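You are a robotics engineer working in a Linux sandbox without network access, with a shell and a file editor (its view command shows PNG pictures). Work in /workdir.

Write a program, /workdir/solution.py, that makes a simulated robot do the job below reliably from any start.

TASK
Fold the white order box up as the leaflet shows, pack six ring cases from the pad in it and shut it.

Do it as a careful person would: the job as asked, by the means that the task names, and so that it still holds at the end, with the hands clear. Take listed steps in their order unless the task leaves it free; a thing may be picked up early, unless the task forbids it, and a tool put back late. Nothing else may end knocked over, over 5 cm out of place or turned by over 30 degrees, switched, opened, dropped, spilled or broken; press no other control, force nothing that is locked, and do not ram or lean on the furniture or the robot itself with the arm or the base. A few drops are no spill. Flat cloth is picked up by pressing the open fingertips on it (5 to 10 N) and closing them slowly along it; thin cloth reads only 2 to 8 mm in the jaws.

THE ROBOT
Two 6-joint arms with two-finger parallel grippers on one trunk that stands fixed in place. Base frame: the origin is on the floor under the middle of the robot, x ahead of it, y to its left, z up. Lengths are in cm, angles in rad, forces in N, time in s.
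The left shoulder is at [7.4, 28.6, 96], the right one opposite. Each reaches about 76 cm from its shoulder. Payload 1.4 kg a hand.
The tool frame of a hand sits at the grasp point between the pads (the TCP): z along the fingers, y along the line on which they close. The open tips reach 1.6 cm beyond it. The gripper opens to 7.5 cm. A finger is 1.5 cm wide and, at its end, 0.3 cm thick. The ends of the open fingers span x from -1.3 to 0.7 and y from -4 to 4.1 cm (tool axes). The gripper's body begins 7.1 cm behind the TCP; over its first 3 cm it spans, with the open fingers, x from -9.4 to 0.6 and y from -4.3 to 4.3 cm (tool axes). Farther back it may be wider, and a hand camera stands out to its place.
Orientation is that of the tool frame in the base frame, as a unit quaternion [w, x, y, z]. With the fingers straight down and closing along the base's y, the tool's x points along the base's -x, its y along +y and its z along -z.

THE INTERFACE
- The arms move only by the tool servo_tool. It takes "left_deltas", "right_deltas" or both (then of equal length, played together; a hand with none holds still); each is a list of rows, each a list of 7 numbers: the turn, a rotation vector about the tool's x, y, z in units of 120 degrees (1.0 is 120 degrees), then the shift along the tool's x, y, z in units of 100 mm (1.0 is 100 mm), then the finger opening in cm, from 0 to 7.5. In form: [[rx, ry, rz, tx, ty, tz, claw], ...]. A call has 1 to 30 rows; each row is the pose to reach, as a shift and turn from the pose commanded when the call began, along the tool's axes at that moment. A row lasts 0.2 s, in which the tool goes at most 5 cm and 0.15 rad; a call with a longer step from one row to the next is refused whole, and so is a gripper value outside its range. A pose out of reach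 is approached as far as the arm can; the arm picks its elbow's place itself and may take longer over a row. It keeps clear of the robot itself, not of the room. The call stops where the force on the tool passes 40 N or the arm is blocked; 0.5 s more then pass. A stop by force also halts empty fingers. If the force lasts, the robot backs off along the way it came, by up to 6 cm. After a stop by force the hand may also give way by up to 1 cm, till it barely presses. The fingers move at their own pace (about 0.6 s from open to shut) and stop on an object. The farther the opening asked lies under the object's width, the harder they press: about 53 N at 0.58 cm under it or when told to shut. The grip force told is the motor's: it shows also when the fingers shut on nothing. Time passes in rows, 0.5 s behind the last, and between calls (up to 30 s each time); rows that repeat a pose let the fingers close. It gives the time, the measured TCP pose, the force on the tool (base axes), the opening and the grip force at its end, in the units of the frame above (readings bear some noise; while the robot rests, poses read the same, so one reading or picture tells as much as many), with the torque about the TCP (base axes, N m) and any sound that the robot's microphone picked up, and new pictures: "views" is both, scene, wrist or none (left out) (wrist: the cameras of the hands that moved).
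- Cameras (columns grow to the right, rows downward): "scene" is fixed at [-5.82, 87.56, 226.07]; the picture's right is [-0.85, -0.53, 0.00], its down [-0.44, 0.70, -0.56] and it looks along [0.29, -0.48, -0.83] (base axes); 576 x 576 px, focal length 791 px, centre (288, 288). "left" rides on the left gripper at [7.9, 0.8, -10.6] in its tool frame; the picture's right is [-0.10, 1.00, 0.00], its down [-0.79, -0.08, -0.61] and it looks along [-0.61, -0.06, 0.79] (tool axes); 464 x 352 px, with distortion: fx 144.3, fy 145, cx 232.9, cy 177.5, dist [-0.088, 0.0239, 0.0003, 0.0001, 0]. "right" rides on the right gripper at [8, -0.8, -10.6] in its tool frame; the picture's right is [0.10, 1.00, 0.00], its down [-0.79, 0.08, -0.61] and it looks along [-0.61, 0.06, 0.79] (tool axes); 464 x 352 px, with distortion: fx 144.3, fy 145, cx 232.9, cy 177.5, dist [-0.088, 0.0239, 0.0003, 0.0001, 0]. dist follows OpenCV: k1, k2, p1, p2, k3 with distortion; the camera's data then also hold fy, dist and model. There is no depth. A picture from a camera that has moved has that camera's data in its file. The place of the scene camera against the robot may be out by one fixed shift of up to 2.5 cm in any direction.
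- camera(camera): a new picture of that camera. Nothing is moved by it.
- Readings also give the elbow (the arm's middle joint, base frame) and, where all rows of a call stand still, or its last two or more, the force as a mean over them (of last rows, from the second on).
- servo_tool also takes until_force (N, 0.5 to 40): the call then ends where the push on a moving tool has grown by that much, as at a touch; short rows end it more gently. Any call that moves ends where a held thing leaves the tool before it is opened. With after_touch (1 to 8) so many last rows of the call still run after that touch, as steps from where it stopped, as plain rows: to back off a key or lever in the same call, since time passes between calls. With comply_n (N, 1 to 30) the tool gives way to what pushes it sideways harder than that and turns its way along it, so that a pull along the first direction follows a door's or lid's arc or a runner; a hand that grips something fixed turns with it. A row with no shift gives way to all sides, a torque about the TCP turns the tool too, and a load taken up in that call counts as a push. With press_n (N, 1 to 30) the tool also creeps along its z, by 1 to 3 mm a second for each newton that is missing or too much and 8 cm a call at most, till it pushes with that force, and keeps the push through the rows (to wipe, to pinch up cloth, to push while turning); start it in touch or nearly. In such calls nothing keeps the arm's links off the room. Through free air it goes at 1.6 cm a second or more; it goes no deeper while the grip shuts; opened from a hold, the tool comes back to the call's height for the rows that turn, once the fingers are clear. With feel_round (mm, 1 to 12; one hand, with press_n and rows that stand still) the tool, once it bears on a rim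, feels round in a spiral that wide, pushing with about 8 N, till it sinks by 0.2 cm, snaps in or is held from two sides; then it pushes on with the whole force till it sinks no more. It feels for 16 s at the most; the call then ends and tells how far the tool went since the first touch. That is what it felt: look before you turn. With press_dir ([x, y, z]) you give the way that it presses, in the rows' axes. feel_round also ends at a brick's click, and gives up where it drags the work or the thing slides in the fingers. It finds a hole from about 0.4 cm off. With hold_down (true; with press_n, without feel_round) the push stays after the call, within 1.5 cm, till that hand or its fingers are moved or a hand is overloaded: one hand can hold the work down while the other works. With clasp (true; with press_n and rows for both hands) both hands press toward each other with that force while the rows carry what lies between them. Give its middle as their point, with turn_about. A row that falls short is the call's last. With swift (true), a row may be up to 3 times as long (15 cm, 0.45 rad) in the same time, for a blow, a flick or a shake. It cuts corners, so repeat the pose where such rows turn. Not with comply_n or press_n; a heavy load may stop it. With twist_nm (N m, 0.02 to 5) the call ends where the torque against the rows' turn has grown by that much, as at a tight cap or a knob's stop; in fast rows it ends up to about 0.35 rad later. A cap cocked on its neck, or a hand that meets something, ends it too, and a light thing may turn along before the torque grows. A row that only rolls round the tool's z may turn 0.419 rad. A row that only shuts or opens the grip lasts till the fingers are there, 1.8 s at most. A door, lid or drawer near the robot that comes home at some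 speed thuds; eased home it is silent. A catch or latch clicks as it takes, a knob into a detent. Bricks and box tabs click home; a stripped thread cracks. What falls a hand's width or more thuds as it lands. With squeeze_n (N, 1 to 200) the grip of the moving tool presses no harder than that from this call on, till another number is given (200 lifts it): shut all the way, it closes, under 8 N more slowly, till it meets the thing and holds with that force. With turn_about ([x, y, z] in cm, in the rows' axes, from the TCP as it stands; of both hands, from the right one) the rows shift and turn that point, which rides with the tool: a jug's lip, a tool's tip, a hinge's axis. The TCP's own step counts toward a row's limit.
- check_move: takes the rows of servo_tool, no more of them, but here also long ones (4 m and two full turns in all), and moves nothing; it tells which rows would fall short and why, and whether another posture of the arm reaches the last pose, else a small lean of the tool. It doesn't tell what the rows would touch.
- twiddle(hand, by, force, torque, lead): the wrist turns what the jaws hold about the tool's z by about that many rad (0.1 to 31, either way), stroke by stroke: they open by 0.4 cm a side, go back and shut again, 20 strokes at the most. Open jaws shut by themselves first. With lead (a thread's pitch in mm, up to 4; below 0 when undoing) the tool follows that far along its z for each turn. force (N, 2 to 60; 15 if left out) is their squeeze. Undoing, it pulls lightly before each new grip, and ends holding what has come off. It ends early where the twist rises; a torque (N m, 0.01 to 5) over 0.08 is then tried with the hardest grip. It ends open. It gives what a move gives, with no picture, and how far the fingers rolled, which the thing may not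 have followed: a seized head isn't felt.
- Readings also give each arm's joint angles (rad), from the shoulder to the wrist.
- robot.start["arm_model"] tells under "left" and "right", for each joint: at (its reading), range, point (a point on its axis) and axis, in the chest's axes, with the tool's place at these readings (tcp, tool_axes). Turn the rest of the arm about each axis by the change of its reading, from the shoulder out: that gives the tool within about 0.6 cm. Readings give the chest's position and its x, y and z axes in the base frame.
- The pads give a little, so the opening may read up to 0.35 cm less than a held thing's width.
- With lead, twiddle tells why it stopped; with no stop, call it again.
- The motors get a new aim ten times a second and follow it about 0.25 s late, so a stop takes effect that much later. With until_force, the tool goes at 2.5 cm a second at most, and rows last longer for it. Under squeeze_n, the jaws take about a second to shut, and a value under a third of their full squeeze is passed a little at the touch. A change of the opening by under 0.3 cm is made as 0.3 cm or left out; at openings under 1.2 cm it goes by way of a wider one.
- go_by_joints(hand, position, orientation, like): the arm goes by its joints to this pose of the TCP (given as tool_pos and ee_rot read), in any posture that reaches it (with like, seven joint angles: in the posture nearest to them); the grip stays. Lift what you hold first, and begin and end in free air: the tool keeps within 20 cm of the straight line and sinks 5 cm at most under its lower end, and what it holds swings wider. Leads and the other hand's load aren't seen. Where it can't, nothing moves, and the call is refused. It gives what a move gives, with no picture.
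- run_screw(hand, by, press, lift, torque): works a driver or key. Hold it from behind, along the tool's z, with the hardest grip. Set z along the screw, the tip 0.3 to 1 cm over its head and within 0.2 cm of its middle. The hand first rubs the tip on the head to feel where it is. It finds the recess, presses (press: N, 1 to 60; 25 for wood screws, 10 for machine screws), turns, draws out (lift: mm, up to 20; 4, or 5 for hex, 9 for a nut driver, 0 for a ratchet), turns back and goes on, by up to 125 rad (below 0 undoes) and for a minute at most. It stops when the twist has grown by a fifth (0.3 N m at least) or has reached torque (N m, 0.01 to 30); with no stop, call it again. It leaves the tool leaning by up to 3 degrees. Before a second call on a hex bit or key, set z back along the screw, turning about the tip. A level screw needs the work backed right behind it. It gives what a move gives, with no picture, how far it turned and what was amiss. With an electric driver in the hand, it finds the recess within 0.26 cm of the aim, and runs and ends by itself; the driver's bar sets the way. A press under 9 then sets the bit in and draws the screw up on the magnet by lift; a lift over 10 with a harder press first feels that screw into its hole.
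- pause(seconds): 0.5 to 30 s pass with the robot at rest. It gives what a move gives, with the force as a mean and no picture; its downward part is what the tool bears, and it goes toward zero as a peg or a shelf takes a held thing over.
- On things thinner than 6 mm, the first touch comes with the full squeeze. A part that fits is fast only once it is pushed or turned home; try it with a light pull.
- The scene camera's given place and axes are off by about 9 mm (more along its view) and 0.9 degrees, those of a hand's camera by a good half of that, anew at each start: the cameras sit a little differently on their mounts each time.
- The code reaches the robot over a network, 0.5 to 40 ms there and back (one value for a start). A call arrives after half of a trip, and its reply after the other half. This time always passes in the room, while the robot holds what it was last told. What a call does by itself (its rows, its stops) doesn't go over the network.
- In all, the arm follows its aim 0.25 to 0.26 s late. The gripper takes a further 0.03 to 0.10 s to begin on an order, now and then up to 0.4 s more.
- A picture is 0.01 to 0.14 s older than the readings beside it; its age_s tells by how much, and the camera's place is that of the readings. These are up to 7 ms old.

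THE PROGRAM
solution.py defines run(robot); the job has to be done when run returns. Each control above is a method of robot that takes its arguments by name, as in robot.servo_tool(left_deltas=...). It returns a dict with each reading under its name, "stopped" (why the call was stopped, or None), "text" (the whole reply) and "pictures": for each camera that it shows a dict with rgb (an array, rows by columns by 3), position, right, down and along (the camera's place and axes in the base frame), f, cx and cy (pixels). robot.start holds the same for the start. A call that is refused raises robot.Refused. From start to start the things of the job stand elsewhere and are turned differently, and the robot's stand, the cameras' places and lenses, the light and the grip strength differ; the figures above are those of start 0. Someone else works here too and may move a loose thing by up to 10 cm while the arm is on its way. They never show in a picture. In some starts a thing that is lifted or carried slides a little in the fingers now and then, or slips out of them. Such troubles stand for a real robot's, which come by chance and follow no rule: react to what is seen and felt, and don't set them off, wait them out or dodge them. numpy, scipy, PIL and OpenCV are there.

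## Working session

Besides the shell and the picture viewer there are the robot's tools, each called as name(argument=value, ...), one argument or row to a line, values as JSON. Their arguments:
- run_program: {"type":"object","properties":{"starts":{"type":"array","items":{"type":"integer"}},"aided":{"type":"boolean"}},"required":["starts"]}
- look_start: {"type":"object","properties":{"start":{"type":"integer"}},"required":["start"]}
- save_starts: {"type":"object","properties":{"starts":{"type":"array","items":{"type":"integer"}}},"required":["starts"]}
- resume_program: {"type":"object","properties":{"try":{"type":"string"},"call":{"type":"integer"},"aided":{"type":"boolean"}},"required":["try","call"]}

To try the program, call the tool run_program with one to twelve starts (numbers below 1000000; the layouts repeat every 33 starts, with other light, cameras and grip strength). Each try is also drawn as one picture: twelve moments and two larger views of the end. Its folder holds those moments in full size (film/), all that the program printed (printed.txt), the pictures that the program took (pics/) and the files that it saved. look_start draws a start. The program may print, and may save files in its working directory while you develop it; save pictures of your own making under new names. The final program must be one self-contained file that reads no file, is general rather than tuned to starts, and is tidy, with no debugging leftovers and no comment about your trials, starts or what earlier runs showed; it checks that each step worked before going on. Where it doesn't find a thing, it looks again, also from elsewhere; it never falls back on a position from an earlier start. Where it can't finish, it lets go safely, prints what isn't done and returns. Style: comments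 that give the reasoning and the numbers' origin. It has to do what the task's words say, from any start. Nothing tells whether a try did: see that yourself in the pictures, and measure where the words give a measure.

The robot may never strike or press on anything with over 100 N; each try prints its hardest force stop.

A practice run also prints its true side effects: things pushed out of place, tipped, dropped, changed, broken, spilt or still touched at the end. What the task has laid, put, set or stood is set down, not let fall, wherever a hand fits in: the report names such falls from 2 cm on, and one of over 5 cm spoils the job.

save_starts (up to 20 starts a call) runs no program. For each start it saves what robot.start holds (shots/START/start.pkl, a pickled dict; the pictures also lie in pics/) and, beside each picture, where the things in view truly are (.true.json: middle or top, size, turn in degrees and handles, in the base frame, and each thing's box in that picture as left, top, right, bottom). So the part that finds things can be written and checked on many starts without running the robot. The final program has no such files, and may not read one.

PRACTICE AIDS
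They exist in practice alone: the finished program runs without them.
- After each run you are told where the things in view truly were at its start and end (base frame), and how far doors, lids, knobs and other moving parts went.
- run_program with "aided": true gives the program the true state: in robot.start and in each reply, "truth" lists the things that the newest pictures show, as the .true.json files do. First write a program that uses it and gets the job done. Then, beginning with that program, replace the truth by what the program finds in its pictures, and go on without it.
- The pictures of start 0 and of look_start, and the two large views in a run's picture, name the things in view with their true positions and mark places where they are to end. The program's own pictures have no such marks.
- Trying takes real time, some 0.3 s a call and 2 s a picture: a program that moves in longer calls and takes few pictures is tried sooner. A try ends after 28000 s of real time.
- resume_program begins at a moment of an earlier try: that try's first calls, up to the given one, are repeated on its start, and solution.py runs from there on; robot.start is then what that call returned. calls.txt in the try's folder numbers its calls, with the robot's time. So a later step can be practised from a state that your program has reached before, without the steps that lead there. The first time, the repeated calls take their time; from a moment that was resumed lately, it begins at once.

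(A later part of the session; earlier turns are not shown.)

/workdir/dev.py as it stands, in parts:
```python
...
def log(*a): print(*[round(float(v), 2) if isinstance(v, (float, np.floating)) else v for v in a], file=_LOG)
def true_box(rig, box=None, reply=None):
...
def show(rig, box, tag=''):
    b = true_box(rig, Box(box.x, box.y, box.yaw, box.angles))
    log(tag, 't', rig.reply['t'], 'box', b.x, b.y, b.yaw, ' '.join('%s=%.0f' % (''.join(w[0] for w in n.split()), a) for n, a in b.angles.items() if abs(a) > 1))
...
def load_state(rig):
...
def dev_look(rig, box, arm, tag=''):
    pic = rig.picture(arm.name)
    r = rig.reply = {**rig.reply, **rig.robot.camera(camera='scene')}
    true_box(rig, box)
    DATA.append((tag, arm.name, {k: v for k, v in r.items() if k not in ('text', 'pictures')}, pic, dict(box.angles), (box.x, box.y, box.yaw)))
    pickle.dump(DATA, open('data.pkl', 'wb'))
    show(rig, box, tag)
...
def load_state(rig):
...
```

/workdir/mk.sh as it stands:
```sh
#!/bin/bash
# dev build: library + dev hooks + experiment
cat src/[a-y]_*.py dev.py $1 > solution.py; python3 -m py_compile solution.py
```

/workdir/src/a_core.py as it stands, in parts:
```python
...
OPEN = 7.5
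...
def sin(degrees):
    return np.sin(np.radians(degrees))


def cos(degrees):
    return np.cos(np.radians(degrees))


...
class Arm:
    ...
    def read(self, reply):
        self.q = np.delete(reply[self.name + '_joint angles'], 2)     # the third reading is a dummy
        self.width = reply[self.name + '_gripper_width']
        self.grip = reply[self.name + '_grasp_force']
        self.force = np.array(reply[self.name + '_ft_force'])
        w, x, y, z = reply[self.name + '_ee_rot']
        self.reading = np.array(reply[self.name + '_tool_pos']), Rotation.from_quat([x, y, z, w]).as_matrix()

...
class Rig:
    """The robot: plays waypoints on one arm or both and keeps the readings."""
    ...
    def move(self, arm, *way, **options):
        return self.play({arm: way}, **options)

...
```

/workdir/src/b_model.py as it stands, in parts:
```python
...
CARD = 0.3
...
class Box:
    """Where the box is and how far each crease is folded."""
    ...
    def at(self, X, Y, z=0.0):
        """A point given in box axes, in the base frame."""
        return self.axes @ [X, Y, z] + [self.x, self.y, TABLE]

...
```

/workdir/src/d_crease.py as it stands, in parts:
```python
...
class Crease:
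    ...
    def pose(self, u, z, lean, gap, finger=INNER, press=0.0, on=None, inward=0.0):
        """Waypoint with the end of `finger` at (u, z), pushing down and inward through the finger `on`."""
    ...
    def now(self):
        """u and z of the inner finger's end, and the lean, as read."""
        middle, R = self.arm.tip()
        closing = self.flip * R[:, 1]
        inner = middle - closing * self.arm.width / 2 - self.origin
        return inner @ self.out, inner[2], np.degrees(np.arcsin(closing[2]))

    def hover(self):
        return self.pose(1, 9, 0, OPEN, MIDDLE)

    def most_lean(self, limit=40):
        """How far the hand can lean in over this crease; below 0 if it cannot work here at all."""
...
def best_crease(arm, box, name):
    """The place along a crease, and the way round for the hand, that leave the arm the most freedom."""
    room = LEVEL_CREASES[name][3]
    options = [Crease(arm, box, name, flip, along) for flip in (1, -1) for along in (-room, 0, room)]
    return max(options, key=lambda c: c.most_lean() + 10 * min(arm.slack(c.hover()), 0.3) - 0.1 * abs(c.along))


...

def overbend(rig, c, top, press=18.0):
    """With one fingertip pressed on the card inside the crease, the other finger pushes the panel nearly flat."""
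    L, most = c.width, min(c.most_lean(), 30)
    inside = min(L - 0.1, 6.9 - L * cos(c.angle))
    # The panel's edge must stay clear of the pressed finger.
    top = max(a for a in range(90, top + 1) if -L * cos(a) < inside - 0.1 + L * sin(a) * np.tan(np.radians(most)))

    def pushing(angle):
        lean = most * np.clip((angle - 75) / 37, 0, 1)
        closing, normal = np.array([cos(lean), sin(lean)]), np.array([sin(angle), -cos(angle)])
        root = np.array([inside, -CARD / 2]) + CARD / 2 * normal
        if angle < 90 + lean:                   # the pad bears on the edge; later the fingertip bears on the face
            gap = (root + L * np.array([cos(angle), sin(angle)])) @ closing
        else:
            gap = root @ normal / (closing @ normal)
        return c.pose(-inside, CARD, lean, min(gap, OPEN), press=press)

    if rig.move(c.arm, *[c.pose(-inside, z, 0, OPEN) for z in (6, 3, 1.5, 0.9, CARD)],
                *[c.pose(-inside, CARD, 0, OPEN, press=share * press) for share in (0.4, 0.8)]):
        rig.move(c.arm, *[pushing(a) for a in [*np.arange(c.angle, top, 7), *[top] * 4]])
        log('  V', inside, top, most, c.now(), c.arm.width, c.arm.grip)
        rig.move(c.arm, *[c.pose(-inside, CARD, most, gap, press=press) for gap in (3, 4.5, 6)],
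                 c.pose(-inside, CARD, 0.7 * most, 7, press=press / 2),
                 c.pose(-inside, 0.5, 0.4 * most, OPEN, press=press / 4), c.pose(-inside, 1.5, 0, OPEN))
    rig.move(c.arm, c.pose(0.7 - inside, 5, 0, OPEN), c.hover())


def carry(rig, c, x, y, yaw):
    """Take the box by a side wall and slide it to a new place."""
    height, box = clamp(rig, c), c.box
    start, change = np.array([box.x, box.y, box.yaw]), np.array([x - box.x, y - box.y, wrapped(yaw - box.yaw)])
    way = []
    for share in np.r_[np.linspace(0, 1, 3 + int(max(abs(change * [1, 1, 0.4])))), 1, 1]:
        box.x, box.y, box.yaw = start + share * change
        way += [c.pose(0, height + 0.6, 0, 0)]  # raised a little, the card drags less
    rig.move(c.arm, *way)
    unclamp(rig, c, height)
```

run_program(
  starts=[0,6,23],
  aided=true,
)

```text
start 0: the program ran to its end; ended at 241 s after 168 calls; force stops 1, the hardest at 40 N; side effects: none; picture: runs/043_start0/film.png
truly, at the start (base frame, cm): white order box middle [51.7, 14.9, 75.1], turned 22.0 degrees; ring case middle [52.5, -34.9, 76.9], turned 126.0 degrees; white order box inside top [51.6, 15.0, 75.3], turned 22.0 degrees; ring case middle [59.1, -29.5, 76.9], turned 134.0 degrees; ring case middle [65.6, -24.1, 76.9], turned 132.0 degrees; ring case middle [60.5, -17.9, 76.9], turned 125.0 degrees; ring case middle [47.4, -28.7, 76.9], turned 133.0 degrees; ring case middle [54.0, -23.3, 76.9], turned 130.0 degrees; white order box left side middle [40.0, 10.2, 75.1], turned to 0.0 degrees (shut 90.0, open 0.0); white order box left back ear middle [36.0, 20.0, 75.1], turned to 0.0 degrees (shut 90.0, open 0.0); white order box left front ear middle [44.0, 0.2, 75.1], turned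 to -0.0 degrees (shut 90.0, open 0.0); white order box left lid wing middle [33.1, 30.1, 75.1], turned to 0.0 degrees (shut 90.0, open 0.0); white order box front wall middle [55.6, 5.0, 75.1], turned to -0.0 degrees (shut 90.0, open 0.0); white order box back wall middle [47.7, 24.7, 75.1], turned to -0.0 degrees (shut 90.0, open 0.0); pink mould half middle [47.5, -45.0, 75.8], turned -84.0 degrees; white order box wall top middle [56.7, 2.4, 75.1], turned to 0.0 degrees (shut 90.0, open 0.0)
truly, at the end (base frame, cm): white order box middle [35.3, 15.3, 75.1], turned -12.0 degrees; ring case middle [52.5, -34.9, 76.9], turned 126.0 degrees; white order box inside top [35.3, 15.4, 75.3], turned -12.0 degrees; ring case middle [59.1, -29.5, 76.9], turned 134.0 degrees; ring case middle [65.6, -24.1, 76.9], turned 132.0 degrees; ring case middle [60.5, -17.9, 76.9], turned 125.0 degrees; ring case middle [47.4, -28.7, 76.9], turned 133.0 degrees; ring case middle [54.0, -23.3, 76.9], turned 130.0 degrees; white order box right side middle [45.5, 13.1, 77.6], turned to 83.1 degrees (shut 90.0, open 0.0); white order box right back ear middle [47.7, 23.4, 77.6], turned to 0.4 degrees (shut 90.0, open 0.0); white order box right front ear middle [43.2, 2.6, 77.6], turned to 0.3 degrees (shut 90.0, open 0.0); white order box back wall middle [37.5, 25.7, 75.2], turned to 0.0 degrees (shut 90.0, open 0.0); white order box front wall middle [33.0, 4.9, 75.2], turned to 0.2 degrees (shut 90.0, open 0.0); white order box wall top middle [32.4, 2.2, 75.2], turned to -0.1 degrees (shut 90.0, open 0.0); white order box inner wall middle [31.9, -0.5, 75.2], turned to -0.1 degrees (shut 90.0, open 0.0); white order box right lid wing middle [51.0, 33.4, 75.2], turned to 1.0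 degrees (shut 90.0, open 0.0)
truly, parts that move: white order box left side turns from 90 (shut) to 0 (open) degrees: 0 at the start, 0 to 136.8 on the way, 79.4 at the end; white order box left back ear turns from 90 (shut) to 0 (open) degrees: 0 at the start, -4.6 to 1.5 on the way, -0 at the end; white order box left front ear turns from 90 (shut) to 0 (open) degrees: -0 at the start, -4.6 to -0 on the way, -0.8 at the end; white order box left lid wing turns from 90 (shut) to 0 (open) degrees: 0 at the start, 0 to 0.1 on the way, 0.1 at the end; white order box front wall turns from 90 (shut) to 0 (open) degrees: -0 at the start, -0 to 0.4 on the way, 0.2 at the end; white order box back wall turns from 90 (shut) to 0 (open) degrees: -0 at the start, -0.2 to 0.5 on the way, 0 at the end; white order box wall top turns from 90 (shut) to 0 (open) degrees: 0 at the start, -0.1 to 0 on the way, -0.1 at the end; white order box lid turns from 90 (shut) to 0 (open) degrees: -0 at the start, -0.6 to 0.3 on the way, 0.1 at the end

start 6: the program ran to its end; ended at 271 s after 197 calls; force stops 4, the hardest at 40 N; side effects: none; picture: runs/043_start6/film.png
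truly, at the start (base frame, cm): white order box middle [43.8, 23.0, 75.1], turned -12.0 degrees; ring case middle [35.3, -8.8, 76.9], turned 77.0 degrees; white order box inside top [43.8, 23.2, 75.3], turned -12.0 degrees; ring case middle [36.6, -0.9, 76.9], turned 84.0 degrees; ring case middle [45.0, -2.3, 76.9], turned 81.0 degrees; ring case middle [52.0, -11.6, 76.9], turned 83.0 degrees; ring case middle [53.3, -3.7, 76.9], turned 76.0 degrees; ring case middle [43.6, -10.2, 76.9], turned 85.0 degrees; locating pin middle [28.0, -58.5, 76.6], turned -90.0 degrees; mould clamp middle [40.5, -45.0, 78.8], turned -90.0 degrees; spacer middle [32.2, -59.5, 76.7], turned -90.0 degrees; thumb nut middle [36.7, -59.5, 77.0], turned -90.0 degrees; pink mould half middle [32.5, -30.0, 75.8], turned -84.0 degrees; locating pin middle [28.0, -62.5, 76.6], turned -90.0 degrees; white order box left front ear middle [29.3, 15.0, 75.1], turned to -0.0 degrees (shut 90.0, open 0.0); fittings board middle [32.5, -62.5, 75.6], turned -90.0 degrees
truly, at the end (base frame, cm): white order box middle [31.5, 26.8, 75.2], turned -4.0 degrees; ring case middle [35.3, -8.8, 76.9], turned 77.0 degrees; white order box inside top [31.5, 27.0, 75.3], turned -4.0 degrees; ring case middle [36.6, -0.9, 76.9], turned 84.0 degrees; ring case middle [45.0, -2.3, 76.9], turned 81.0 degrees; ring case middle [52.0, -11.6, 76.9], turned 83.0 degrees; ring case middle [53.3, -3.7, 76.9], turned 76.0 degrees; ring case middle [43.6, -10.2, 76.9], turned 85.0 degrees; white order box right side middle [41.9, 26.1, 77.6], turned to 82.9 degrees (shut 90.0, open 0.0); white order box right back ear middle [42.7, 36.6, 77.6], turned to -1.1 degrees (shut 90.0, open 0.0); white order box right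 front ear middle [41.2, 15.3, 77.6], turned to -1.1 degrees (shut 90.0, open 0.0); white order box back wall middle [32.2, 37.4, 75.2], turned to -0.0 degrees (shut 90.0, open 0.0); white order box front wall middle [30.7, 16.2, 75.2], turned to 0.1 degrees (shut 90.0, open 0.0); white order box wall top middle [30.6, 13.4, 75.2], turned to -0.0 degrees (shut 90.0, open 0.0); white order box inner wall middle [30.4, 10.7, 75.2], turned to -0.1 degrees (shut 90.0, open 0.0); white order box left side middle [21.0, 27.5, 77.6], turned to 82.4 degrees (shut 90.0, open 0.0)
truly, parts that move: white order box left front ear turns from 90 (shut) to 0 (open) degrees: -0 at the start, -17.2 to 0.9 on the way, -2.4 at the end; white order box left side turns from 90 (shut) to 0 (open) degrees: 0 at the start, 0 to 142.4 on the way, 82.4 at the end; white order box front wall turns from 90 (shut) to 0 (open) degrees: -0 at the start, -0 to 0.5 on the way, 0.1 at the end; white order box wall top turns from 90 (shut) to 0 (open) degrees: 0 at the start, -0.1 to 0 on the way, -0 at the end; white order box inner wall turns from 90 (shut) to 0 (open) degrees: 0 at the start, -0.1 to 0 on the way, -0.1 at the end; white order box left back ear turns from 90 (shut) to 0 (open) degrees: 0 at the start, -17.1 to 0.9 on the way, -2.2 at the end; white order box back wall turns from 90 (shut) to 0 (open) degrees: -0 at the start, -0.8 to 0.3 on the way, -0 at the end; white order box left lid wing turns from 90 (shut) to 0 (open) degrees: 0 at the start, 0 to 0.3 on the way, 0.3 at the end

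start 23: the program ran to its end; ended at 238 s after 166 calls; force stops 2, the hardest at 40 N; side effects: none; picture: runs/043_start23/film.png
truly, at the start (base frame, cm): white order box middle [42.6, 5.2, 75.1], turned 20.0 degrees; ring case middle [45.8, -19.2, 76.9], turned -169.0 degrees; white order box inside top [42.6, 5.3, 75.3], turned 20.0 degrees; ring case middle [53.5, -17.1, 76.9], turned -162.0 degrees; ring case middle [58.1, -33.4, 76.9], turned -168.0 degrees; ring case middle [50.4, -35.6, 76.9], turned -161.0 degrees; ring case middle [48.1, -27.4, 76.9], turned -164.0 degrees; ring case middle [55.8, -25.2, 76.9], turned -160.0 degrees; white order box left side middle [30.8, 0.8, 75.1], turned to 0.0 degrees (shut 90.0, open 0.0); white order box left front ear middle [34.6, -9.3, 75.1], turned to -0.0 degrees (shut 90.0, open 0.0); white order box left back ear middle [27.1, 10.7, 75.1], turned to 0.0 degrees (shut 90.0, open 0.0); white order box front wall middle [46.3, -4.8, 75.1], turned to -0.0 degrees (shut 90.0, open 0.0); white order box back wall middle [38.9, 15.1, 75.1], turned to -0.0 degrees (shut 90.0, open 0.0); white order box wall top middle [47.3, -7.4, 75.1], turned to 0.0 degrees (shut 90.0, open 0.0); pad middle [52.0, -26.3, 75.3], turned -165.0 degrees; white order box left lid wing middle [24.4, 20.8, 75.1], turned to 0.0 degrees (shut 90.0, open 0.0)
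truly, at the end (base frame, cm): white order box middle [31.5, 14.3, 75.2], turned -4.0 degrees; ring case middle [45.8, -19.2, 76.9], turned -169.0 degrees; white order box inside top [31.5, 14.4, 75.3], turned -4.0 degrees; ring case middle [53.5, -17.1, 76.9], turned -162.0 degrees; ring case middle [58.1, -33.4, 76.9], turned -168.0 degrees; ring case middle [50.4, -35.6, 76.9], turned -161.0 degrees; ring case middle [48.1, -27.4, 76.9], turned -164.0 degrees; ring case middle [55.8, -25.2, 76.9], turned -160.0 degrees; white order box right side middle [41.9, 13.5, 77.6], turned to 83.3 degrees (shut 90.0, open 0.0); white order box right back ear middle [42.9, 24.0, 77.6], turned to -3.1 degrees (shut 90.0, open 0.0); white order box right front ear middle [41.2, 2.8, 77.6], turned to -3.0 degrees (shut 90.0, open 0.0); white order box back wall middle [32.3, 24.9, 75.2], turned to -0.0 degrees (shut 90.0, open 0.0); white order box front wall middle [30.7, 3.7, 75.2], turned to 0.2 degrees (shut 90.0, open 0.0); white order box wall top middle [30.5, 0.9, 75.2], turned to -0.0 degrees (shut 90.0, open 0.0); white order box inner wall middle [30.3, -1.8, 75.2], turned to -0.0 degrees (shut 90.0, open 0.0); white order box left side middle [20.9, 15.1, 77.6], turned to 78.9 degrees (shut 90.0, open 0.0)
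truly, parts that move: white order box left side turns from 90 (shut) to 0 (open) degrees: 0 at the start, 0 to 136.5 on the way, 78.9 at the end; white order box left front ear turns from 90 (shut) to 0 (open) degrees: -0 at the start, -4.1 to 0.1 on the way, -0.9 at the end; white order box left back ear turns from 90 (shut) to 0 (open) degrees: 0 at the start, -4.1 to 0.4 on the way, -0.3 at the end; white order box front wall turns from 90 (shut) to 0 (open) degrees: -0 at the start, -0 to 0.4 on the way, 0.2 at the end; white order box back wall turns from 90 (shut) to 0 (open) degrees: -0 at the start, -0.4 to 0.7 on the way, -0 at the end; white order box wall top turns from 90 (shut) to 0 (open) degrees: 0 at the start, 0 to 0 on the way, -0 at the end; white order box left lid wing turns from 90 (shut) to 0 (open) degrees: 0 at the start, 0 to 0.2 on the way, 0.2 at the end; white order box lid turns from 90 (shut) to 0 (open) degrees: -0 at the start, -0.5 to 0.4 on the way, -0 at the end
```

```bash
cd /workdir; for s in 0 6 23; do echo "== $s"; cut -c1-150 runs/043_start$s/log.txt; done
```

```text
== 0
state from /workdir/runs/042_start0/state.pkl
move by left side flip -1 to 46.5 14.0 t 3.6 box 51.7 14.9 22.0 
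  lift g 13.8 0.02 -1.89
moved t 11.6 box 51.9 15.0 22.0 ls=12
move by left side flip -1 to 46.5 14.0 t 12.4 box 51.9 15.0 22.0 ls=12
moved t 23.1 box 48.4 14.0 -1.0 ls=48
move by left side flip 1 to 46.5 14.0 t 28.4 box 48.4 14.0 -1.0 ls=48
moved t 36.8 box 48.3 14.1 -1.0 ls=49
move by left side flip 1 to 46.5 14.0 t 37.7 box 48.3 14.1 -1.0 ls=49
moved t 46.2 box 48.2 14.1 -1.0 ls=50
move by left side flip 1 to 46.5 14.0 t 47.2 box 48.2 14.1 -1.0 ls=50
moved t 55.6 box 48.4 14.0 -1.0 ls=50
move by left side flip 1 to 46.5 14.0 t 56.5 box 48.4 14.0 -1.0 ls=50
moved t 65.0 box 48.1 14.1 -1.0 ls=50
left side flip 1 along -5 lean 38 t 65.9 box 48.1 14.1 -1.0 ls=50
left side flip 1 along -5 lean 38 t 76.7 box 48.6 14.1 -2.0 ls=59 lbe=1
  V 4.39 163 30 (np.float64(-2.7067965811843475), np.float64(0.043608987098622265), np.float64(33.89989827270615)) 1.89 4.2
left side flip 1 along -5 lean 38 t 86.9 box 48.6 14.1 -2.0 ls=71 lfe=-1 lbe=-1
  V 4.83 163 30 (np.float64(-2.9746562205373412), np.float64(0.009047850964790882), np.float64(34.18811814115646)) 2.07 3.8
left side flip 1 along -5 lean 38 t 97.0 box 48.5 14.1 -2.0 ls=76
  V 4.83 163 30 (np.float64(-3.063755380192836), np.float64(0.052392009672132644), np.float64(33.92003536657533)) 2.07 4.4
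left side flip 1 along -5 lean 38 t 106.8 box 48.4 14.2 -2.0 ls=79
  V 4.83 163 30 (np.float64(-3.0395989159985732), np.float64(0.01038471063472457), np.float64(34.17810646324995)) 2.07 4.6
left side flip 1 along -5 lean 38 t 116.6 box 48.3 14.2 -2.0 ls=80
  V 4.83 163 30 (np.float64(-3.0072702507314393), np.float64(0.047497649800448016), np.float64(33.96430837050763)) 2.04 4.6
left side flip 1 along -5 lean 38 t 126.3 box 48.3 14.2 -2.0 ls=80
  V 4.83 163 30 (np.float64(-2.970476477267616), np.float64(0.0763065446286646), np.float64(34.07513839005852)) 2.04 4.6
left side flip 1 along -5 lean 38 t 135.9 box 48.2 14.2 -2.0 ls=80
  V 4.83 163 30 (np.float64(-3.0835045520187845), np.float64(0.08814692175563721), np.float64(33.96129808122231)) 2.07 4.1
move by left side flip 1 to 41.5 14.0 t 145.6 box 48.1 14.3 -2.0 ls=81
moved t 155.1 box 41.4 13.8 -1.0 ls=81
right side flip 1 along 0 lean 40 t 160.4 box 41.4 13.8 -1.0 ls=81 rlw=1
  lift g 15.6 -0.22 -2.55
right side flip 1 along 0 lean 40 t 169.6 box 41.0 13.8 -1.0 ls=81 rs=12 rlw=1
right side flip 1 along 0 lean 40 t 181.2 box 41.2 14.2 -3.0 ls=80 rs=65 rlw=1
  V 4.82 163 30 (np.float64(-3.980724055229104), np.float64(0.26723465607558694), np.float64(31.637460763087766)) 2.04 4.4
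right side flip 1 along 0 lean 40 t 191.4 box 41.0 14.3 -3.0 ls=80 rs=74
  V 4.83 163 30 (np.float64(-3.9472183450594085), np.float64(0.2539543831016431), np.float64(31.589673768893952)) 2.0 4.5
right side flip 1 along 0 lean 40 t 201.3 box 40.7 14.2 -4.0 ls=80 rs=78
  V 4.83 163 30 (np.float64(-4.0187638800615915), np.float64(0.14030100496150055), np.float64(31.574672908328946)) 2.11 5.0
right side flip 1 along 0 lean 40 t 211.2 box 40.5 14.2 -4.0 ls=80 rs=80
  V 4.83 163 30 (np.float64(-4.172505769761268), np.float64(0.23817513296965842), np.float64(31.173052301476574)) 2.07 4.4
right side flip 1 along 0 lean 40 t 220.2 box 39.3 14.3 -6.0 ls=80 rs=81
  V 4.83 163 30 (np.float64(-2.5008191467232583), np.float64(1.6849833523596232), np.float64(35.581113834494914)) 1.96 0.7
right side flip 1 along 0 lean 40 t 231.0 box 37.2 14.6 -9.0 ls=80 rs=82
  V 4.83 163 30 (np.float64(-2.7562368091899914), np.float64(1.7350058831125352), np.float64(35.00013930332764)) 2.0 0.3
END calls
== 6
state from /workdir/runs/042_start6/state.pkl
move by left side flip 1 to 41.5 26.4 t 3.9 box 43.8 23.0 -12.0 
  lift g 15.6 -0.17 -2.42
moved t 12.6 box 44.1 23.0 -11.0 ls=11
move by left side flip 1 to 41.5 26.4 t 13.6 box 44.1 23.0 -11.0 ls=11
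moved t 23.5 box 43.6 26.1 0.0 ls=46
move by left side flip 1 to 41.5 26.4 t 24.6 box 43.6 26.1 0.0 ls=46
moved t 33.4 box 43.7 26.2 1.0 ls=48
move by left side flip 1 to 41.5 26.4 t 34.4 box 43.7 26.2 1.0 ls=48
moved t 43.2 box 43.5 26.4 1.0 ls=48
move by left side flip 1 to 41.5 26.4 t 44.2 box 43.5 26.4 1.0 ls=48
moved t 53.0 box 43.5 26.7 1.0 ls=49
move by left side flip 1 to 41.5 26.4 t 54.0 box 43.5 26.7 1.0 ls=49
moved t 62.8 box 43.5 26.7 1.0 ls=49
left side flip 1 along 0 lean 34 t 63.8 box 43.5 26.7 1.0 ls=49
left side flip 1 along 0 lean 34 t 74.8 box 44.2 26.8 2.0 ls=60
  V 4.47 163 30 (np.float64(-2.720191611664657), np.float64(0.3378989823446261), np.float64(34.29159717947262)) 1.89 4.0
left side flip 1 along 0 lean 34 t 85.0 box 44.2 26.8 2.0 ls=72 lfe=-1 lbe=-1
  V 4.83 163 30 (np.float64(-2.253774650985355), np.float64(1.3393534159087608), np.float64(35.79167125521949)) 2.52 1.7
left side flip 1 along 0 lean 34 t 94.2 box 45.2 26.9 3.0 ls=73
  V 4.83 163 30 (np.float64(-3.3446281017208745), np.float64(0.29890963100949364), np.float64(34.020940573148536)) 2.05 5.7
left side flip 1 along 0 lean 32 t 104.3 box 45.4 26.9 3.0 ls=79
  V 4.83 163 30 (np.float64(-3.4466505236751646), np.float64(0.2637196503869177), np.float64(33.73761793360825)) 2.11 6.1
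left side flip 1 along 0 lean 32 t 114.1 box 45.8 26.9 3.0 ls=82
  V 4.83 163 30 (np.float64(-3.3543187319928203), np.float64(0.29640793384415076), np.float64(33.912560617589904)) 2.02 5.4
left side flip 1 along 0 lean 32 t 123.9 box 46.0 27.0 3.0 ls=83
  V 4.83 163 30 (np.float64(-3.4404719848672376), np.float64(0.25751456506249326), np.float64(33.67426964283898)) 2.03 5.9
left side flip 1 along 0 lean 32 t 133.7 box 46.2 27.0 4.0 ls=84 lfe=-2 lbe=-2
move by left side flip 1 to 41.5 26.4 t 134.7 box 46.2 27.0 4.0 ls=84 lfe=-2 lbe=-2
moved t 144.5 box 43.4 26.7 2.0 ls=84 lfe=-2 lbe=-2
move by left side flip 1 to 41.5 26.4 t 145.6 box 43.4 26.7 2.0 ls=84 lfe=-2 lbe=-2
moved t 154.6 box 43.1 26.6 1.0 ls=84 lfe=-2 lbe=-2
move by left side flip 1 to 41.5 26.4 t 155.7 box 43.1 26.6 1.0 ls=84 lfe=-2 lbe=-2
moved t 164.3 box 43.1 26.6 1.0 ls=84 lfe=-2 lbe=-2
move by left side flip 1 to 41.5 26.4 t 165.4 box 43.1 26.6 1.0 ls=84 lfe=-2 lbe=-2
moved t 174.1 box 43.0 26.5 1.0 ls=84 lfe=-2 lbe=-2
move by left side flip 1 to 41.5 26.4 t 175.1 box 43.0 26.5 1.0 ls=84 lfe=-2 lbe=-2
moved t 182.3 box 41.5 26.4 1.0 ls=84 lfe=-2 lbe=-2
right side flip -1 along 0 lean 40 t 184.3 box 41.5 26.4 1.0 ls=84 lfe=-2 lbe=-2
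  lift g 15.2 -0.66 -3.58
right side flip -1 along 0 lean 40 t 193.8 box 41.1 26.5 1.0 ls=84 lfe=-2 lbe=-2 rs=12
right side flip -1 along 0 lean 40 t 205.5 box 40.7 26.2 2.0 ls=84 lfe=-2 lbe=-2 rs=64
  V 4.72 163 30 (np.float64(-2.098156474506335), np.float64(1.4806894769043595), np.float64(36.24908423657003)) 1.99 0.4
right side flip -1 along 0 lean 40 t 217.2 box 38.9 26.3 1.0 ls=84 lfe=-2 lbe=-2 rs=74
  V 4.83 163 30 (np.float64(-2.9397435369185154), np.float64(1.5337001822158385), np.float64(34.41562419549391)) 1.95 0.2
right side flip 1 along 0 lean 40 t 232.9 box 36.8 26.4 0.0 ls=84 lfe=-2 lbe=-2 rs=80
  V 4.83 163 30 (np.float64(-2.888294201271364), np.float64(1.6559622209201166), np.float64(34.77844292433027)) 1.99 1.1
right side flip 1 along 0 lean 40 t 244.0 box 36.1 26.4 -1.0 ls=83 lfe=-2 lbe=-2 rs=82 rfe=-1 rbe=-1
  V 4.83 163 30 (np.float64(-4.879709121158154), np.float64(0.8373554046556819), np.float64(22.520965435883745)) 4.52 0.7
right side flip 1 along 0 lean 40 t 252.2 box 34.5 26.5 -2.0 ls=83 lfe=-2 lbe=-2 rs=82 rfe=-1 rbe=-1
  V 4.83 163 30 (np.float64(-4.890837556895933), np.float64(0.7253916117376065), np.float64(22.713722632338794)) 4.51 0.4
right side flip 1 along 0 lean 40 t 260.7 box 32.2 26.8 -3.0 ls=83 lfe=-2 lbe=-2 rs=82 rfe=-1 rbe=-1
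  V 4.83 163 30 (np.float64(-2.585697474641723), np.float64(1.7206900717204547), np.float64(34.659095286950645)) 1.94 1.1
END calls
== 23
state from /workdir/runs/042_start23/state.pkl
move by left side flip -1 to 41.5 14.0 t 3.6 box 42.6 5.2 20.0 
  lift g 10.9 -0.04 -2.7
moved t 11.4 box 42.8 5.2 20.0 ls=10
move by left side flip -1 to 41.5 14.0 t 12.2 box 42.8 5.2 20.0 ls=10
moved t 22.9 box 43.1 13.8 -1.0 ls=48
move by left side flip 1 to 41.5 14.0 t 28.2 box 43.1 13.8 -1.0 ls=48
moved t 36.7 box 43.4 13.9 -1.0 ls=48
move by left side flip 1 to 41.5 14.0 t 37.5 box 43.4 13.9 -1.0 ls=48
moved t 46.0 box 43.4 13.9 -1.0 ls=49
move by left side flip 1 to 41.5 14.0 t 46.8 box 43.4 13.9 -1.0 ls=49
moved t 55.2 box 43.4 14.1 -1.0 ls=49
move by left side flip 1 to 41.5 14.0 t 56.0 box 43.4 14.1 -1.0 ls=49
moved t 64.5 box 43.4 14.0 0.0 ls=49
left side flip 1 along -5 lean 34 t 65.3 box 43.4 14.0 0.0 ls=49
left side flip 1 along -5 lean 34 t 76.0 box 43.9 14.0 0.0 ls=62
  V 4.57 163 30 (np.float64(-3.0696038427262664), np.float64(0.13404695015421453), np.float64(33.65463611397085)) 1.94 4.0
left side flip 1 along -5 lean 32 t 86.2 box 43.8 14.0 0.0 ls=71 lfe=-1 lbe=-1
  V 4.83 163 30 (np.float64(-3.2791425031282557), np.float64(0.1531910338280511), np.float64(33.40737745988048)) 2.04 4.9
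left side flip 1 along -5 lean 32 t 96.2 box 43.8 14.0 0.0 ls=76
  V 4.83 163 30 (np.float64(-3.2595767977811576), np.float64(0.1784430259614851), np.float64(33.72681470109975)) 1.99 4.4
left side flip 1 along -5 lean 32 t 106.0 box 43.8 14.0 0.0 ls=78
  V 4.83 163 30 (np.float64(-3.339328257629411), np.float64(0.1439126539841311), np.float64(33.82140152356919)) 2.11 4.4
left side flip 1 along -5 lean 32 t 115.7 box 43.7 14.0 0.0 ls=79
  V 4.83 163 30 (np.float64(-3.31422090871375), np.float64(0.10673847753231769), np.float64(33.8870690948907)) 2.09 5.1
left side flip 1 along -5 lean 32 t 125.3 box 43.6 14.0 0.0 ls=80
  V 4.83 163 30 (np.float64(-3.2253889746246003), np.float64(0.1508687987637103), np.float64(33.73072243595508)) 1.99 4.4
left side flip 1 along -5 lean 32 t 134.9 box 43.6 14.0 0.0 ls=80
  V 4.83 163 30 (np.float64(-3.2770964153254383), np.float64(0.14055598359074395), np.float64(33.82805827035132)) 1.99 4.2
move by left side flip 1 to 41.5 14.0 t 144.5 box 43.6 13.9 0.0 ls=80
moved t 153.1 box 41.5 13.7 0.0 ls=80
right side flip -1 along 5 lean 40 t 155.2 box 41.5 13.7 0.0 ls=80
  lift g 20.7 -0.49 -3.29
right side flip -1 along 5 lean 40 t 164.9 box 41.1 13.7 0.0 ls=80 rs=13
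right side flip -1 along 5 lean 40 t 175.0 box 40.5 13.7 0.0 ls=80 rs=64
right side flip -1 along 0 lean 40 t 179.1 box 40.1 13.7 0.0 ls=80 rs=55
  V 4.08 163 30 (np.float64(-2.5008608962056442), np.float64(0.5148576372058358), np.float64(33.23701859392505)) 1.82 0.2
right side flip -1 along 5 lean 40 t 190.8 box 37.9 14.1 -3.0 ls=80 rs=25
right side flip -1 along 5 lean 40 t 202.4 box 35.9 14.3 -4.0 ls=80 rs=59
  V 4.39 163 30 (np.float64(-3.003254910612108), np.float64(1.0668602979063024), np.float64(33.433536009848616)) 1.82 0.6
right side flip 1 along 0 lean 40 t 218.6 box 32.9 14.3 -3.0 ls=80 rs=72
  V 4.83 163 30 (np.float64(-4.849114376358484), np.float64(0.4821929249275172), np.float64(30.690660786129357)) 2.04 6.0
right side flip 1 along 0 lean 40 t 228.7 box 32.2 14.3 -4.0 ls=79 rs=80
  V 4.83 163 30 (np.float64(-5.002556775036697), np.float64(0.5565497517614375), np.float64(30.268886596767707)) 2.04 6.4
END calls
```

```bash
cd /workdir
grep -n -E " (181\.[0-9]|18[2-3]\.[0-9]) s" runs/043_start0/calls.txt; grep -n -E " (7[67]\.[0-9]) s" runs/043_start0/calls.txt
python3 - <<'E'
s=open('/workdir/src/d_crease.py').read()
a=s.index('def overbend'); b=s.index('def carry')
s=s[:a]+'''def overbend(rig, c, top, press=22.0):
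    """With one fingertip pressed on the card inside the crease, the other finger pushes the panel nearly flat."""
    L, most = c.width, min(c.most_lean(), 34)
    inside = min(L + 0.9, 6.9 - L * cos(c.angle))
    grab = inside * sin(most) + CARD / 2        # where the outer fingertip comes to bear on the panel's face

    def pushing(angle):
        along, normal = np.array([cos(angle), sin(angle)]), np.array([sin(angle), -cos(angle)])
        root = np.array([inside, -CARD / 2]) + CARD / 2 * normal
        if angle < 90 + most:                   # the pad bears on the panel's edge
            lean = most * np.clip((angle - 75) / (most + 10), 0, 1)
            gap = (root + L * along) @ [cos(lean), sin(lean)]
        else:                                   # the fingertip sticks to the face and goes round with it
            reach = root + grab * along
            lean, gap = min(most, np.degrees(np.arctan2(reach[1], reach[0]))), np.linalg.norm(reach)
        share = np.clip((angle - c.angle) / 40, 0, 1)
        return c.pose(-inside, CARD, lean, min(gap, OPEN), press=press, on=1 - 0.5 * share, inward=4 * share * sin(angle))

    if rig.move(c.arm, *[c.pose(-inside, z, 0, OPEN) for z in (6, 3, 1.5, 0.9, CARD)],
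                *[c.pose(-inside, CARD, 0, OPEN, press=share * press) for share in (0.4, 0.8)]):
        trace(rig, c, [pushing(a) for a in [*np.arange(c.angle, top, 7), *[top] * 8]], 2)
        log('  V', inside, top, most, np.array(c.now()), c.arm.width, c.arm.grip)
        rig.move(c.arm, *[c.pose(-inside, CARD, lean * most, gap, press=press * share) for lean, gap, share in
                          ((1, 4, 1), (1, 5, 1), (0.9, 6, 1), (0.7, 7, 0.5), (0.4, OPEN, 0.25))], c.pose(-inside, 1.5, 0, OPEN))
    rig.move(c.arm, c.pose(0.7 - inside, 5, 0, OPEN), c.hover())


'''+s[b:]
open('/workdir/src/d_crease.py','w').write(s)
s=open('/workdir/dev.py').read()
s+='''TRACE = [False]
def trace(rig, c, way, n=1, **k):
    if not TRACE[0]: return rig.move(c.arm, *way, **k)
    for i in range(0, len(way), n):
        ok = rig.move(c.arm, *way[i:i + n], **k)
        b = true_box(rig, Box(c.box.x, c.box.y, c.box.yaw, c.box.angles))
        log('    ', np.array(c.now()), 'w', c.arm.width, 'cmd', way[i:i + n][-1][6], 'g', c.arm.grip, 'F', c.arm.force, 'ang', b.angles[c.name], 'moved', (b.at(0, 0) - c.box.at(0, 0)) @ c.out, ok)
        if not ok: return False
    return True
'''
open('/workdir/dev.py','w').write(s)
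E
cat > exp19.py <<'E'

def run(robot):
    rig = Rig(robot); box = Box(0, 0, 0); arm = rig.left
    load_state(rig); dev_look(rig, box, arm, 'start')
    name = 'right side' if box.angles['right side'] > 30 else 'left side'
    for TRACE[0] in (True, False):
        c = best_crease(arm, box, name)
        rig.move(arm, c.hover())
        overbend(rig, c, 160)
        true_box(rig, box); show(rig, box, 'V')
E
./mk.sh exp19.py
```

```text
127:127 181.2 s servo_tool
128:128 181.3 s camera
129:129 181.3 s camera
130:130 183.3 s servo_tool
58:58 76.7 s servo_tool
59:59 76.7 s camera
60:60 76.7 s camera
```

resume_program(
  try="runs/043_start0",
  call=58,
  aided=true,
)

```text
start 0: the program ran to its end; ended at 102 s after 24 calls; force stops 3, the hardest at 46 N; side effects: none; picture: runs/044_start0/film.png
truly, at the start (base frame, cm): white order box middle [51.7, 14.9, 75.1], turned 22.0 degrees; ring case middle [52.5, -34.9, 76.9], turned 126.0 degrees; white order box inside top [51.6, 15.0, 75.3], turned 22.0 degrees; ring case middle [59.1, -29.5, 76.9], turned 134.0 degrees; ring case middle [65.6, -24.1, 76.9], turned 132.0 degrees; ring case middle [60.5, -17.9, 76.9], turned 125.0 degrees; ring case middle [47.4, -28.7, 76.9], turned 133.0 degrees; ring case middle [54.0, -23.3, 76.9], turned 130.0 degrees; white order box left side middle [40.0, 10.2, 75.1], turned to 0.0 degrees (shut 90.0, open 0.0); white order box left back ear middle [36.0, 20.0, 75.1], turned to 0.0 degrees (shut 90.0, open 0.0); white order box left front ear middle [44.0, 0.2, 75.1], turned to -0.0 degrees (shut 90.0, open 0.0); white order box left lid wing middle [33.1, 30.1, 75.1], turned to 0.0 degrees (shut 90.0, open 0.0); white order box front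 wall middle [55.6, 5.0, 75.1], turned to -0.0 degrees (shut 90.0, open 0.0); white order box back wall middle [47.7, 24.7, 75.1], turned to -0.0 degrees (shut 90.0, open 0.0); pink mould half middle [47.5, -45.0, 75.8], turned -84.0 degrees; white order box wall top middle [56.7, 2.4, 75.1], turned to 0.0 degrees (shut 90.0, open 0.0)
truly, at the end (base frame, cm): white order box middle [57.5, 12.4, 75.2], turned -4.0 degrees; ring case middle [52.5, -34.9, 76.9], turned 126.0 degrees; white order box inside top [57.5, 12.5, 75.3], turned -4.0 degrees; ring case middle [59.1, -29.5, 76.9], turned 134.0 degrees; ring case middle [65.6, -24.1, 76.9], turned 132.0 degrees; ring case middle [60.5, -17.9, 76.9], turned 125.0 degrees; ring case middle [47.4, -28.7, 76.9], turned 133.0 degrees; ring case middle [54.0, -23.3, 76.9], turned 130.0 degrees; white order box left side middle [47.0, 13.1, 77.6], turned to 80.3 degrees (shut 90.0, open 0.0); white order box left back ear middle [47.7, 23.7, 77.6], turned to -0.4 degrees (shut 90.0, open 0.0); white order box left front ear middle [46.2, 2.4, 77.6], turned to -0.6 degrees (shut 90.0, open 0.0); white order box left lid wing middle [47.5, 34.2, 75.2], turned to 0.2 degrees (shut 90.0, open 0.0); white order box back wall middle [58.3, 23.0, 75.2], turned to -0.0 degrees (shut 90.0, open 0.0); white order box lid middle [59.0, 33.0, 75.1], turned to 0.0 degrees (shut 90.0, open 0.0); white order box front wall middle [56.8, 1.8, 75.2], turned to 0.3 degrees (shut 90.0, open 0.0); white order box wall top middle [56.6, -1.0, 75.2], turned to -0.1 degrees (shut 90.0, open 0.0)
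truly, parts that move: white order box left side turns from 90 (shut) to 0 (open) degrees: 0 at the start, 0 to 138.1 on the way, 80.3 at the end; white order box left back ear turns from 90 (shut) to 0 (open) degrees: 0 at the start, -7.5 to 1.5 on the way, -0.4 at the end; white order box left front ear turns from 90 (shut) to 0 (open) degrees: -0 at the start, -7.5 to -0 on the way, -0.6 at the end; white order box left lid wing turns from 90 (shut) to 0 (open) degrees: 0 at the start, 0 to 0.2 on the way, 0.2 at the end; white order box front wall turns from 90 (shut) to 0 (open) degrees: -0 at the start, -0 to 0.4 on the way, 0.3 at the end; white order box back wall turns from 90 (shut) to 0 (open) degrees: -0 at the start, -0.2 to 0.5 on the way, -0 at the end; white order box wall top turns from 90 (shut) to 0 (open) degrees: 0 at the start, -0.1 to 0 on the way, -0.1 at the end; white order box lid turns from 90 (shut) to 0 (open) degrees: -0 at the start, -0.6 to 0.3 on the way, 0 at the end
```

resume_program(
  try="runs/043_start0",
  call=127,
  aided=true,
)

```text
start 0: the program crashed; ended at 206 s after 23 calls; force stops 0; side effects: order box lid is still touched; picture: runs/045_start0/film.png
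truly, at the start (base frame, cm): white order box middle [51.7, 14.9, 75.1], turned 22.0 degrees; ring case middle [52.5, -34.9, 76.9], turned 126.0 degrees; white order box inside top [51.6, 15.0, 75.3], turned 22.0 degrees; ring case middle [59.1, -29.5, 76.9], turned 134.0 degrees; ring case middle [65.6, -24.1, 76.9], turned 132.0 degrees; ring case middle [60.5, -17.9, 76.9], turned 125.0 degrees; ring case middle [47.4, -28.7, 76.9], turned 133.0 degrees; ring case middle [54.0, -23.3, 76.9], turned 130.0 degrees; white order box left side middle [40.0, 10.2, 75.1], turned to 0.0 degrees (shut 90.0, open 0.0); white order box left back ear middle [36.0, 20.0, 75.1], turned to 0.0 degrees (shut 90.0, open 0.0); white order box left front ear middle [44.0, 0.2, 75.1], turned to -0.0 degrees (shut 90.0, open 0.0); white order box left lid wing middle [33.1, 30.1, 75.1], turned to 0.0 degrees (shut 90.0, open 0.0); white order box front wall middle [55.6, 5.0, 75.1], turned to -0.0 degrees (shut 90.0, open 0.0); white order box back wall middle [47.7, 24.7, 75.1], turned to -0.0 degrees (shut 90.0, open 0.0); pink mould half middle [47.5, -45.0, 75.8], turned -84.0 degrees; white order box wall top middle [56.7, 2.4, 75.1], turned to 0.0 degrees (shut 90.0, open 0.0)
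truly, at the end (base frame, cm): white order box middle [24.7, -16.7, 9.6], turned -174.0 degrees; ring case middle [52.5, -34.9, 76.9], turned 126.0 degrees; white order box inside top [24.6, -16.5, 9.5], turned -174.0 degrees; ring case middle [59.1, -29.5, 76.9], turned 134.0 degrees; ring case middle [65.6, -24.1, 76.9], turned 132.0 degrees; ring case middle [60.5, -17.9, 76.9], turned 125.0 degrees; ring case middle [47.4, -28.7, 76.9], turned 133.0 degrees; ring case middle [54.0, -23.3, 76.9], turned 130.0 degrees; pink mould half middle [47.5, -45.0, 75.8], turned -84.0 degrees; pad middle [56.5, -26.4, 75.3], turned 129.0 degrees; yellow mould half middle [60.5, -45.0, 75.8], turned -95.0 degrees; mould clamp middle [55.5, -60.0, 78.8], turned -90.0 degrees
truly, parts that move: white order box left side turns from 90 (shut) to 0 (open) degrees: 0 at the start, 0 to 136.8 on the way, 79.8 at the end; white order box left back ear turns from 90 (shut) to 0 (open) degrees: 0 at the start, -4.6 to 1.4 on the way, -0 at the end; white order box left front ear turns from 90 (shut) to 0 (open) degrees: -0 at the start, -4.6 to -0 on the way, -0.7 at the end; white order box left lid wing turns from 90 (shut) to 0 (open) degrees: 0 at the start, 0 to 0.1 on the way, 0.1 at the end; white order box front wall turns from 90 (shut) to 0 (open) degrees: -0 at the start, -0 to 0.6 on the way, 0.1 at the end; white order box back wall turns from 90 (shut) to 0 (open) degrees: -0 at the start, -0.2 to 0.3 on the way, -0 at the end; white order box wall top turns from 90 (shut) to 0 (open) degrees: 0 at the start, 0 to 0 on the way, 0 at the end; white order box lid turns from 90 (shut) to 0 (open) degrees: 0 at the start, -0.2 to 0.1 on the way, 0.1 at the end
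Traceback (most recent call last):
  File "solution.py", line 745, in run
    rig.move(arm, c.hover())
    ~~~~~~~~^^^^^^^^^^^^^^^^
  File "solution.py", line 212, in move
    return self.play({arm: way}, **options)
           ~~~~~~~~~^^^^^^^^^^^^^^^^^^^^^^^
  File "solution.py", line 185, in play
    raise OutOfReach(f'the {arm.name} hand cannot reach')
<run_path>.OutOfReach: the left hand cannot reach
```

```bash
cd /workdir; cut -c1-150 runs/044_*/log.txt runs/045_*/log.txt
```

```text
state from /workdir/runs/043_start0/state.pkl
start t 76.7 box 48.6 14.1 -2.0 ls=59 lbe=1
     [-4.11 -0.12  1.  ] w 6.47 cmd 6.5 g 0.1 F [-2.   0.5 19.2] ang 63.2 moved -0.3 True
     [-4.35 -0.01  4.26] w 5.62 cmd 5.69 g 0.1 F [-5.3 -0.3 20. ] ang 76.7 moved -0.3 True
     [-4.5  -0.02 15.05] w 5.18 cmd 5.26 g 0.0 F [-6.8  1.7 19.7] ang 92.0 moved -0.3 True
     [-4.55 -0.07 25.89] w 4.77 cmd 4.67 g 0.0 F [-8.4  1.8 20.3] ang 104.2 moved -0.3 True
     [-5.19 -0.12 32.02] w 3.66 cmd 3.84 g 0.1 F [-13.7   2.2  22. ] ang 121.2 moved -0.8 True
     [-5.55 -0.09 31.16] w 3.26 cmd 3.14 g 0.0 F [-8.9  2.8 23.8] ang 129.2 moved -1.01 True
     [-5.12 -0.05 29.15] w 2.63 cmd 2.54 g 4.5 F [ 0.6 -1.4 20.3] ang 137.6 moved -1.11 True
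     [-4.29 -0.02 25.17] w 2.18 cmd 2.18 g 4.5 F [-1.3  0.4 18.8] ang 137.8 moved -1.11 True
     [-4.29 -0.02 25.17] w 2.18 cmd 2.18 g 5.0 F [-0.3  0.7 19.9] ang 137.8 moved -1.11 True
     [-4.29 -0.02 25.17] w 2.18 cmd 2.18 g 4.6 F [-1.   1.1 18.5] ang 137.8 moved -1.11 True
     [-4.29 -0.02 25.17] w 2.18 cmd 2.18 g 4.4 F [-1.4  0.  19.2] ang 137.8 moved -1.11 True
     [-4.29 -0.02 25.17] w 2.18 cmd 2.18 g 4.6 F [-1.  -0.2 20. ] ang 137.8 moved -1.11 True
  V 4.39 160 34 [-4.29 -0.02 25.17] 2.18 4.6
V t 94.0 box 50.3 13.7 -2.0 ls=80
  V 5.83 160 34 [-9.45  0.67 22.95] 4.62 0.2
V t 101.9 box 57.5 12.4 -4.0 ls=80
state from /workdir/runs/043_start0/state.pkl
start t 181.4 box 40.6 13.9 -2.0 rlw=1
     [ 2.1  -2.25  8.91] w 6.85 cmd 6.88 g 0.1 F [ 1.1 -1.  -1.1] ang 79.8 moved 5.34 True
     [ 1.41 -2.23  7.38] w 6.55 cmd 6.63 g 0.1 F [-0.8  0.   0.3] ang 0.0 moved 13.03 True
     [ 0.03 -2.03  4.35] w 6.07 cmd 6.09 g 0.0 F [0.1 0.9 0.1] ang 0.0 moved 14.82 True
     [-1.16 -1.72  2.03] w 5.37 cmd 5.32 g 0.0 F [ 1.1 -1.5 -0.3] ang 0.0 moved 14.82 True
     [-1.66 -1.6   0.77] w 4.37 cmd 4.34 g 0.1 F [-0.5  0.2  0.3] ang 0.0 moved 14.82 True
     [-2.34 -1.59  0.37] w 3.33 cmd 3.35 g 0.0 F [-1.8  0.9  0.3] ang 0.0 moved 14.82 True
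     [-2.1  -1.59 11.28] w 2.96 cmd 3.01 g 0.0 F [-7.8  1.4  7.4] ang 0.0 moved 14.82 True
     [-1.88 -1.47 21.82] w 2.48 cmd 2.6 g 0.1 F [-9.2  0.3  9.2] ang 0.0 moved 14.82 True
     [-1.57 -1.38 32.89] w 2.04 cmd 2.13 g 0.0 F [-11.5   0.9  11. ] ang 0.0 moved 14.82 True
     [-1.55 -1.37 33.39] w 1.52 cmd 1.5 g 0.1 F [-9.7  1.5 13. ] ang 0.0 moved 14.82 True
     [-1.55 -1.33 33.27] w 1.07 cmd 1.2 g 0.0 F [-5.1 -2.1 13.9] ang 0.0 moved 14.82 True
     [-1.72 -1.46 26.36] w 0.85 cmd 0.94 g 0.0 F [-4.1 -0.5 11.5] ang 0.0 moved 14.82 True
     [-1.72 -1.46 26.36] w 0.85 cmd 0.94 g 0.1 F [-2.6 -1.3 11.7] ang 0.0 moved 14.82 True
     [-1.72 -1.46 26.36] w 0.85 cmd 0.94 g 0.0 F [-3.4 -2.  11.6] ang 0.0 moved 14.82 True
     [-1.69 -1.46 26.36] w 0.85 cmd 0.94 g 0.0 F [-3.5 -1.8 11.9] ang 0.0 moved 14.82 True
     [-1.69 -1.46 26.36] w 0.85 cmd 0.94 g 0.0 F [-3.6 -0.7 12.2] ang 0.0 moved 14.82 True
  V 1.97 160 34 [-1.69 -1.46 26.36] 0.85 0.0
V t 205.8 box 24.7 -16.7 -174.0 rlw=1
```

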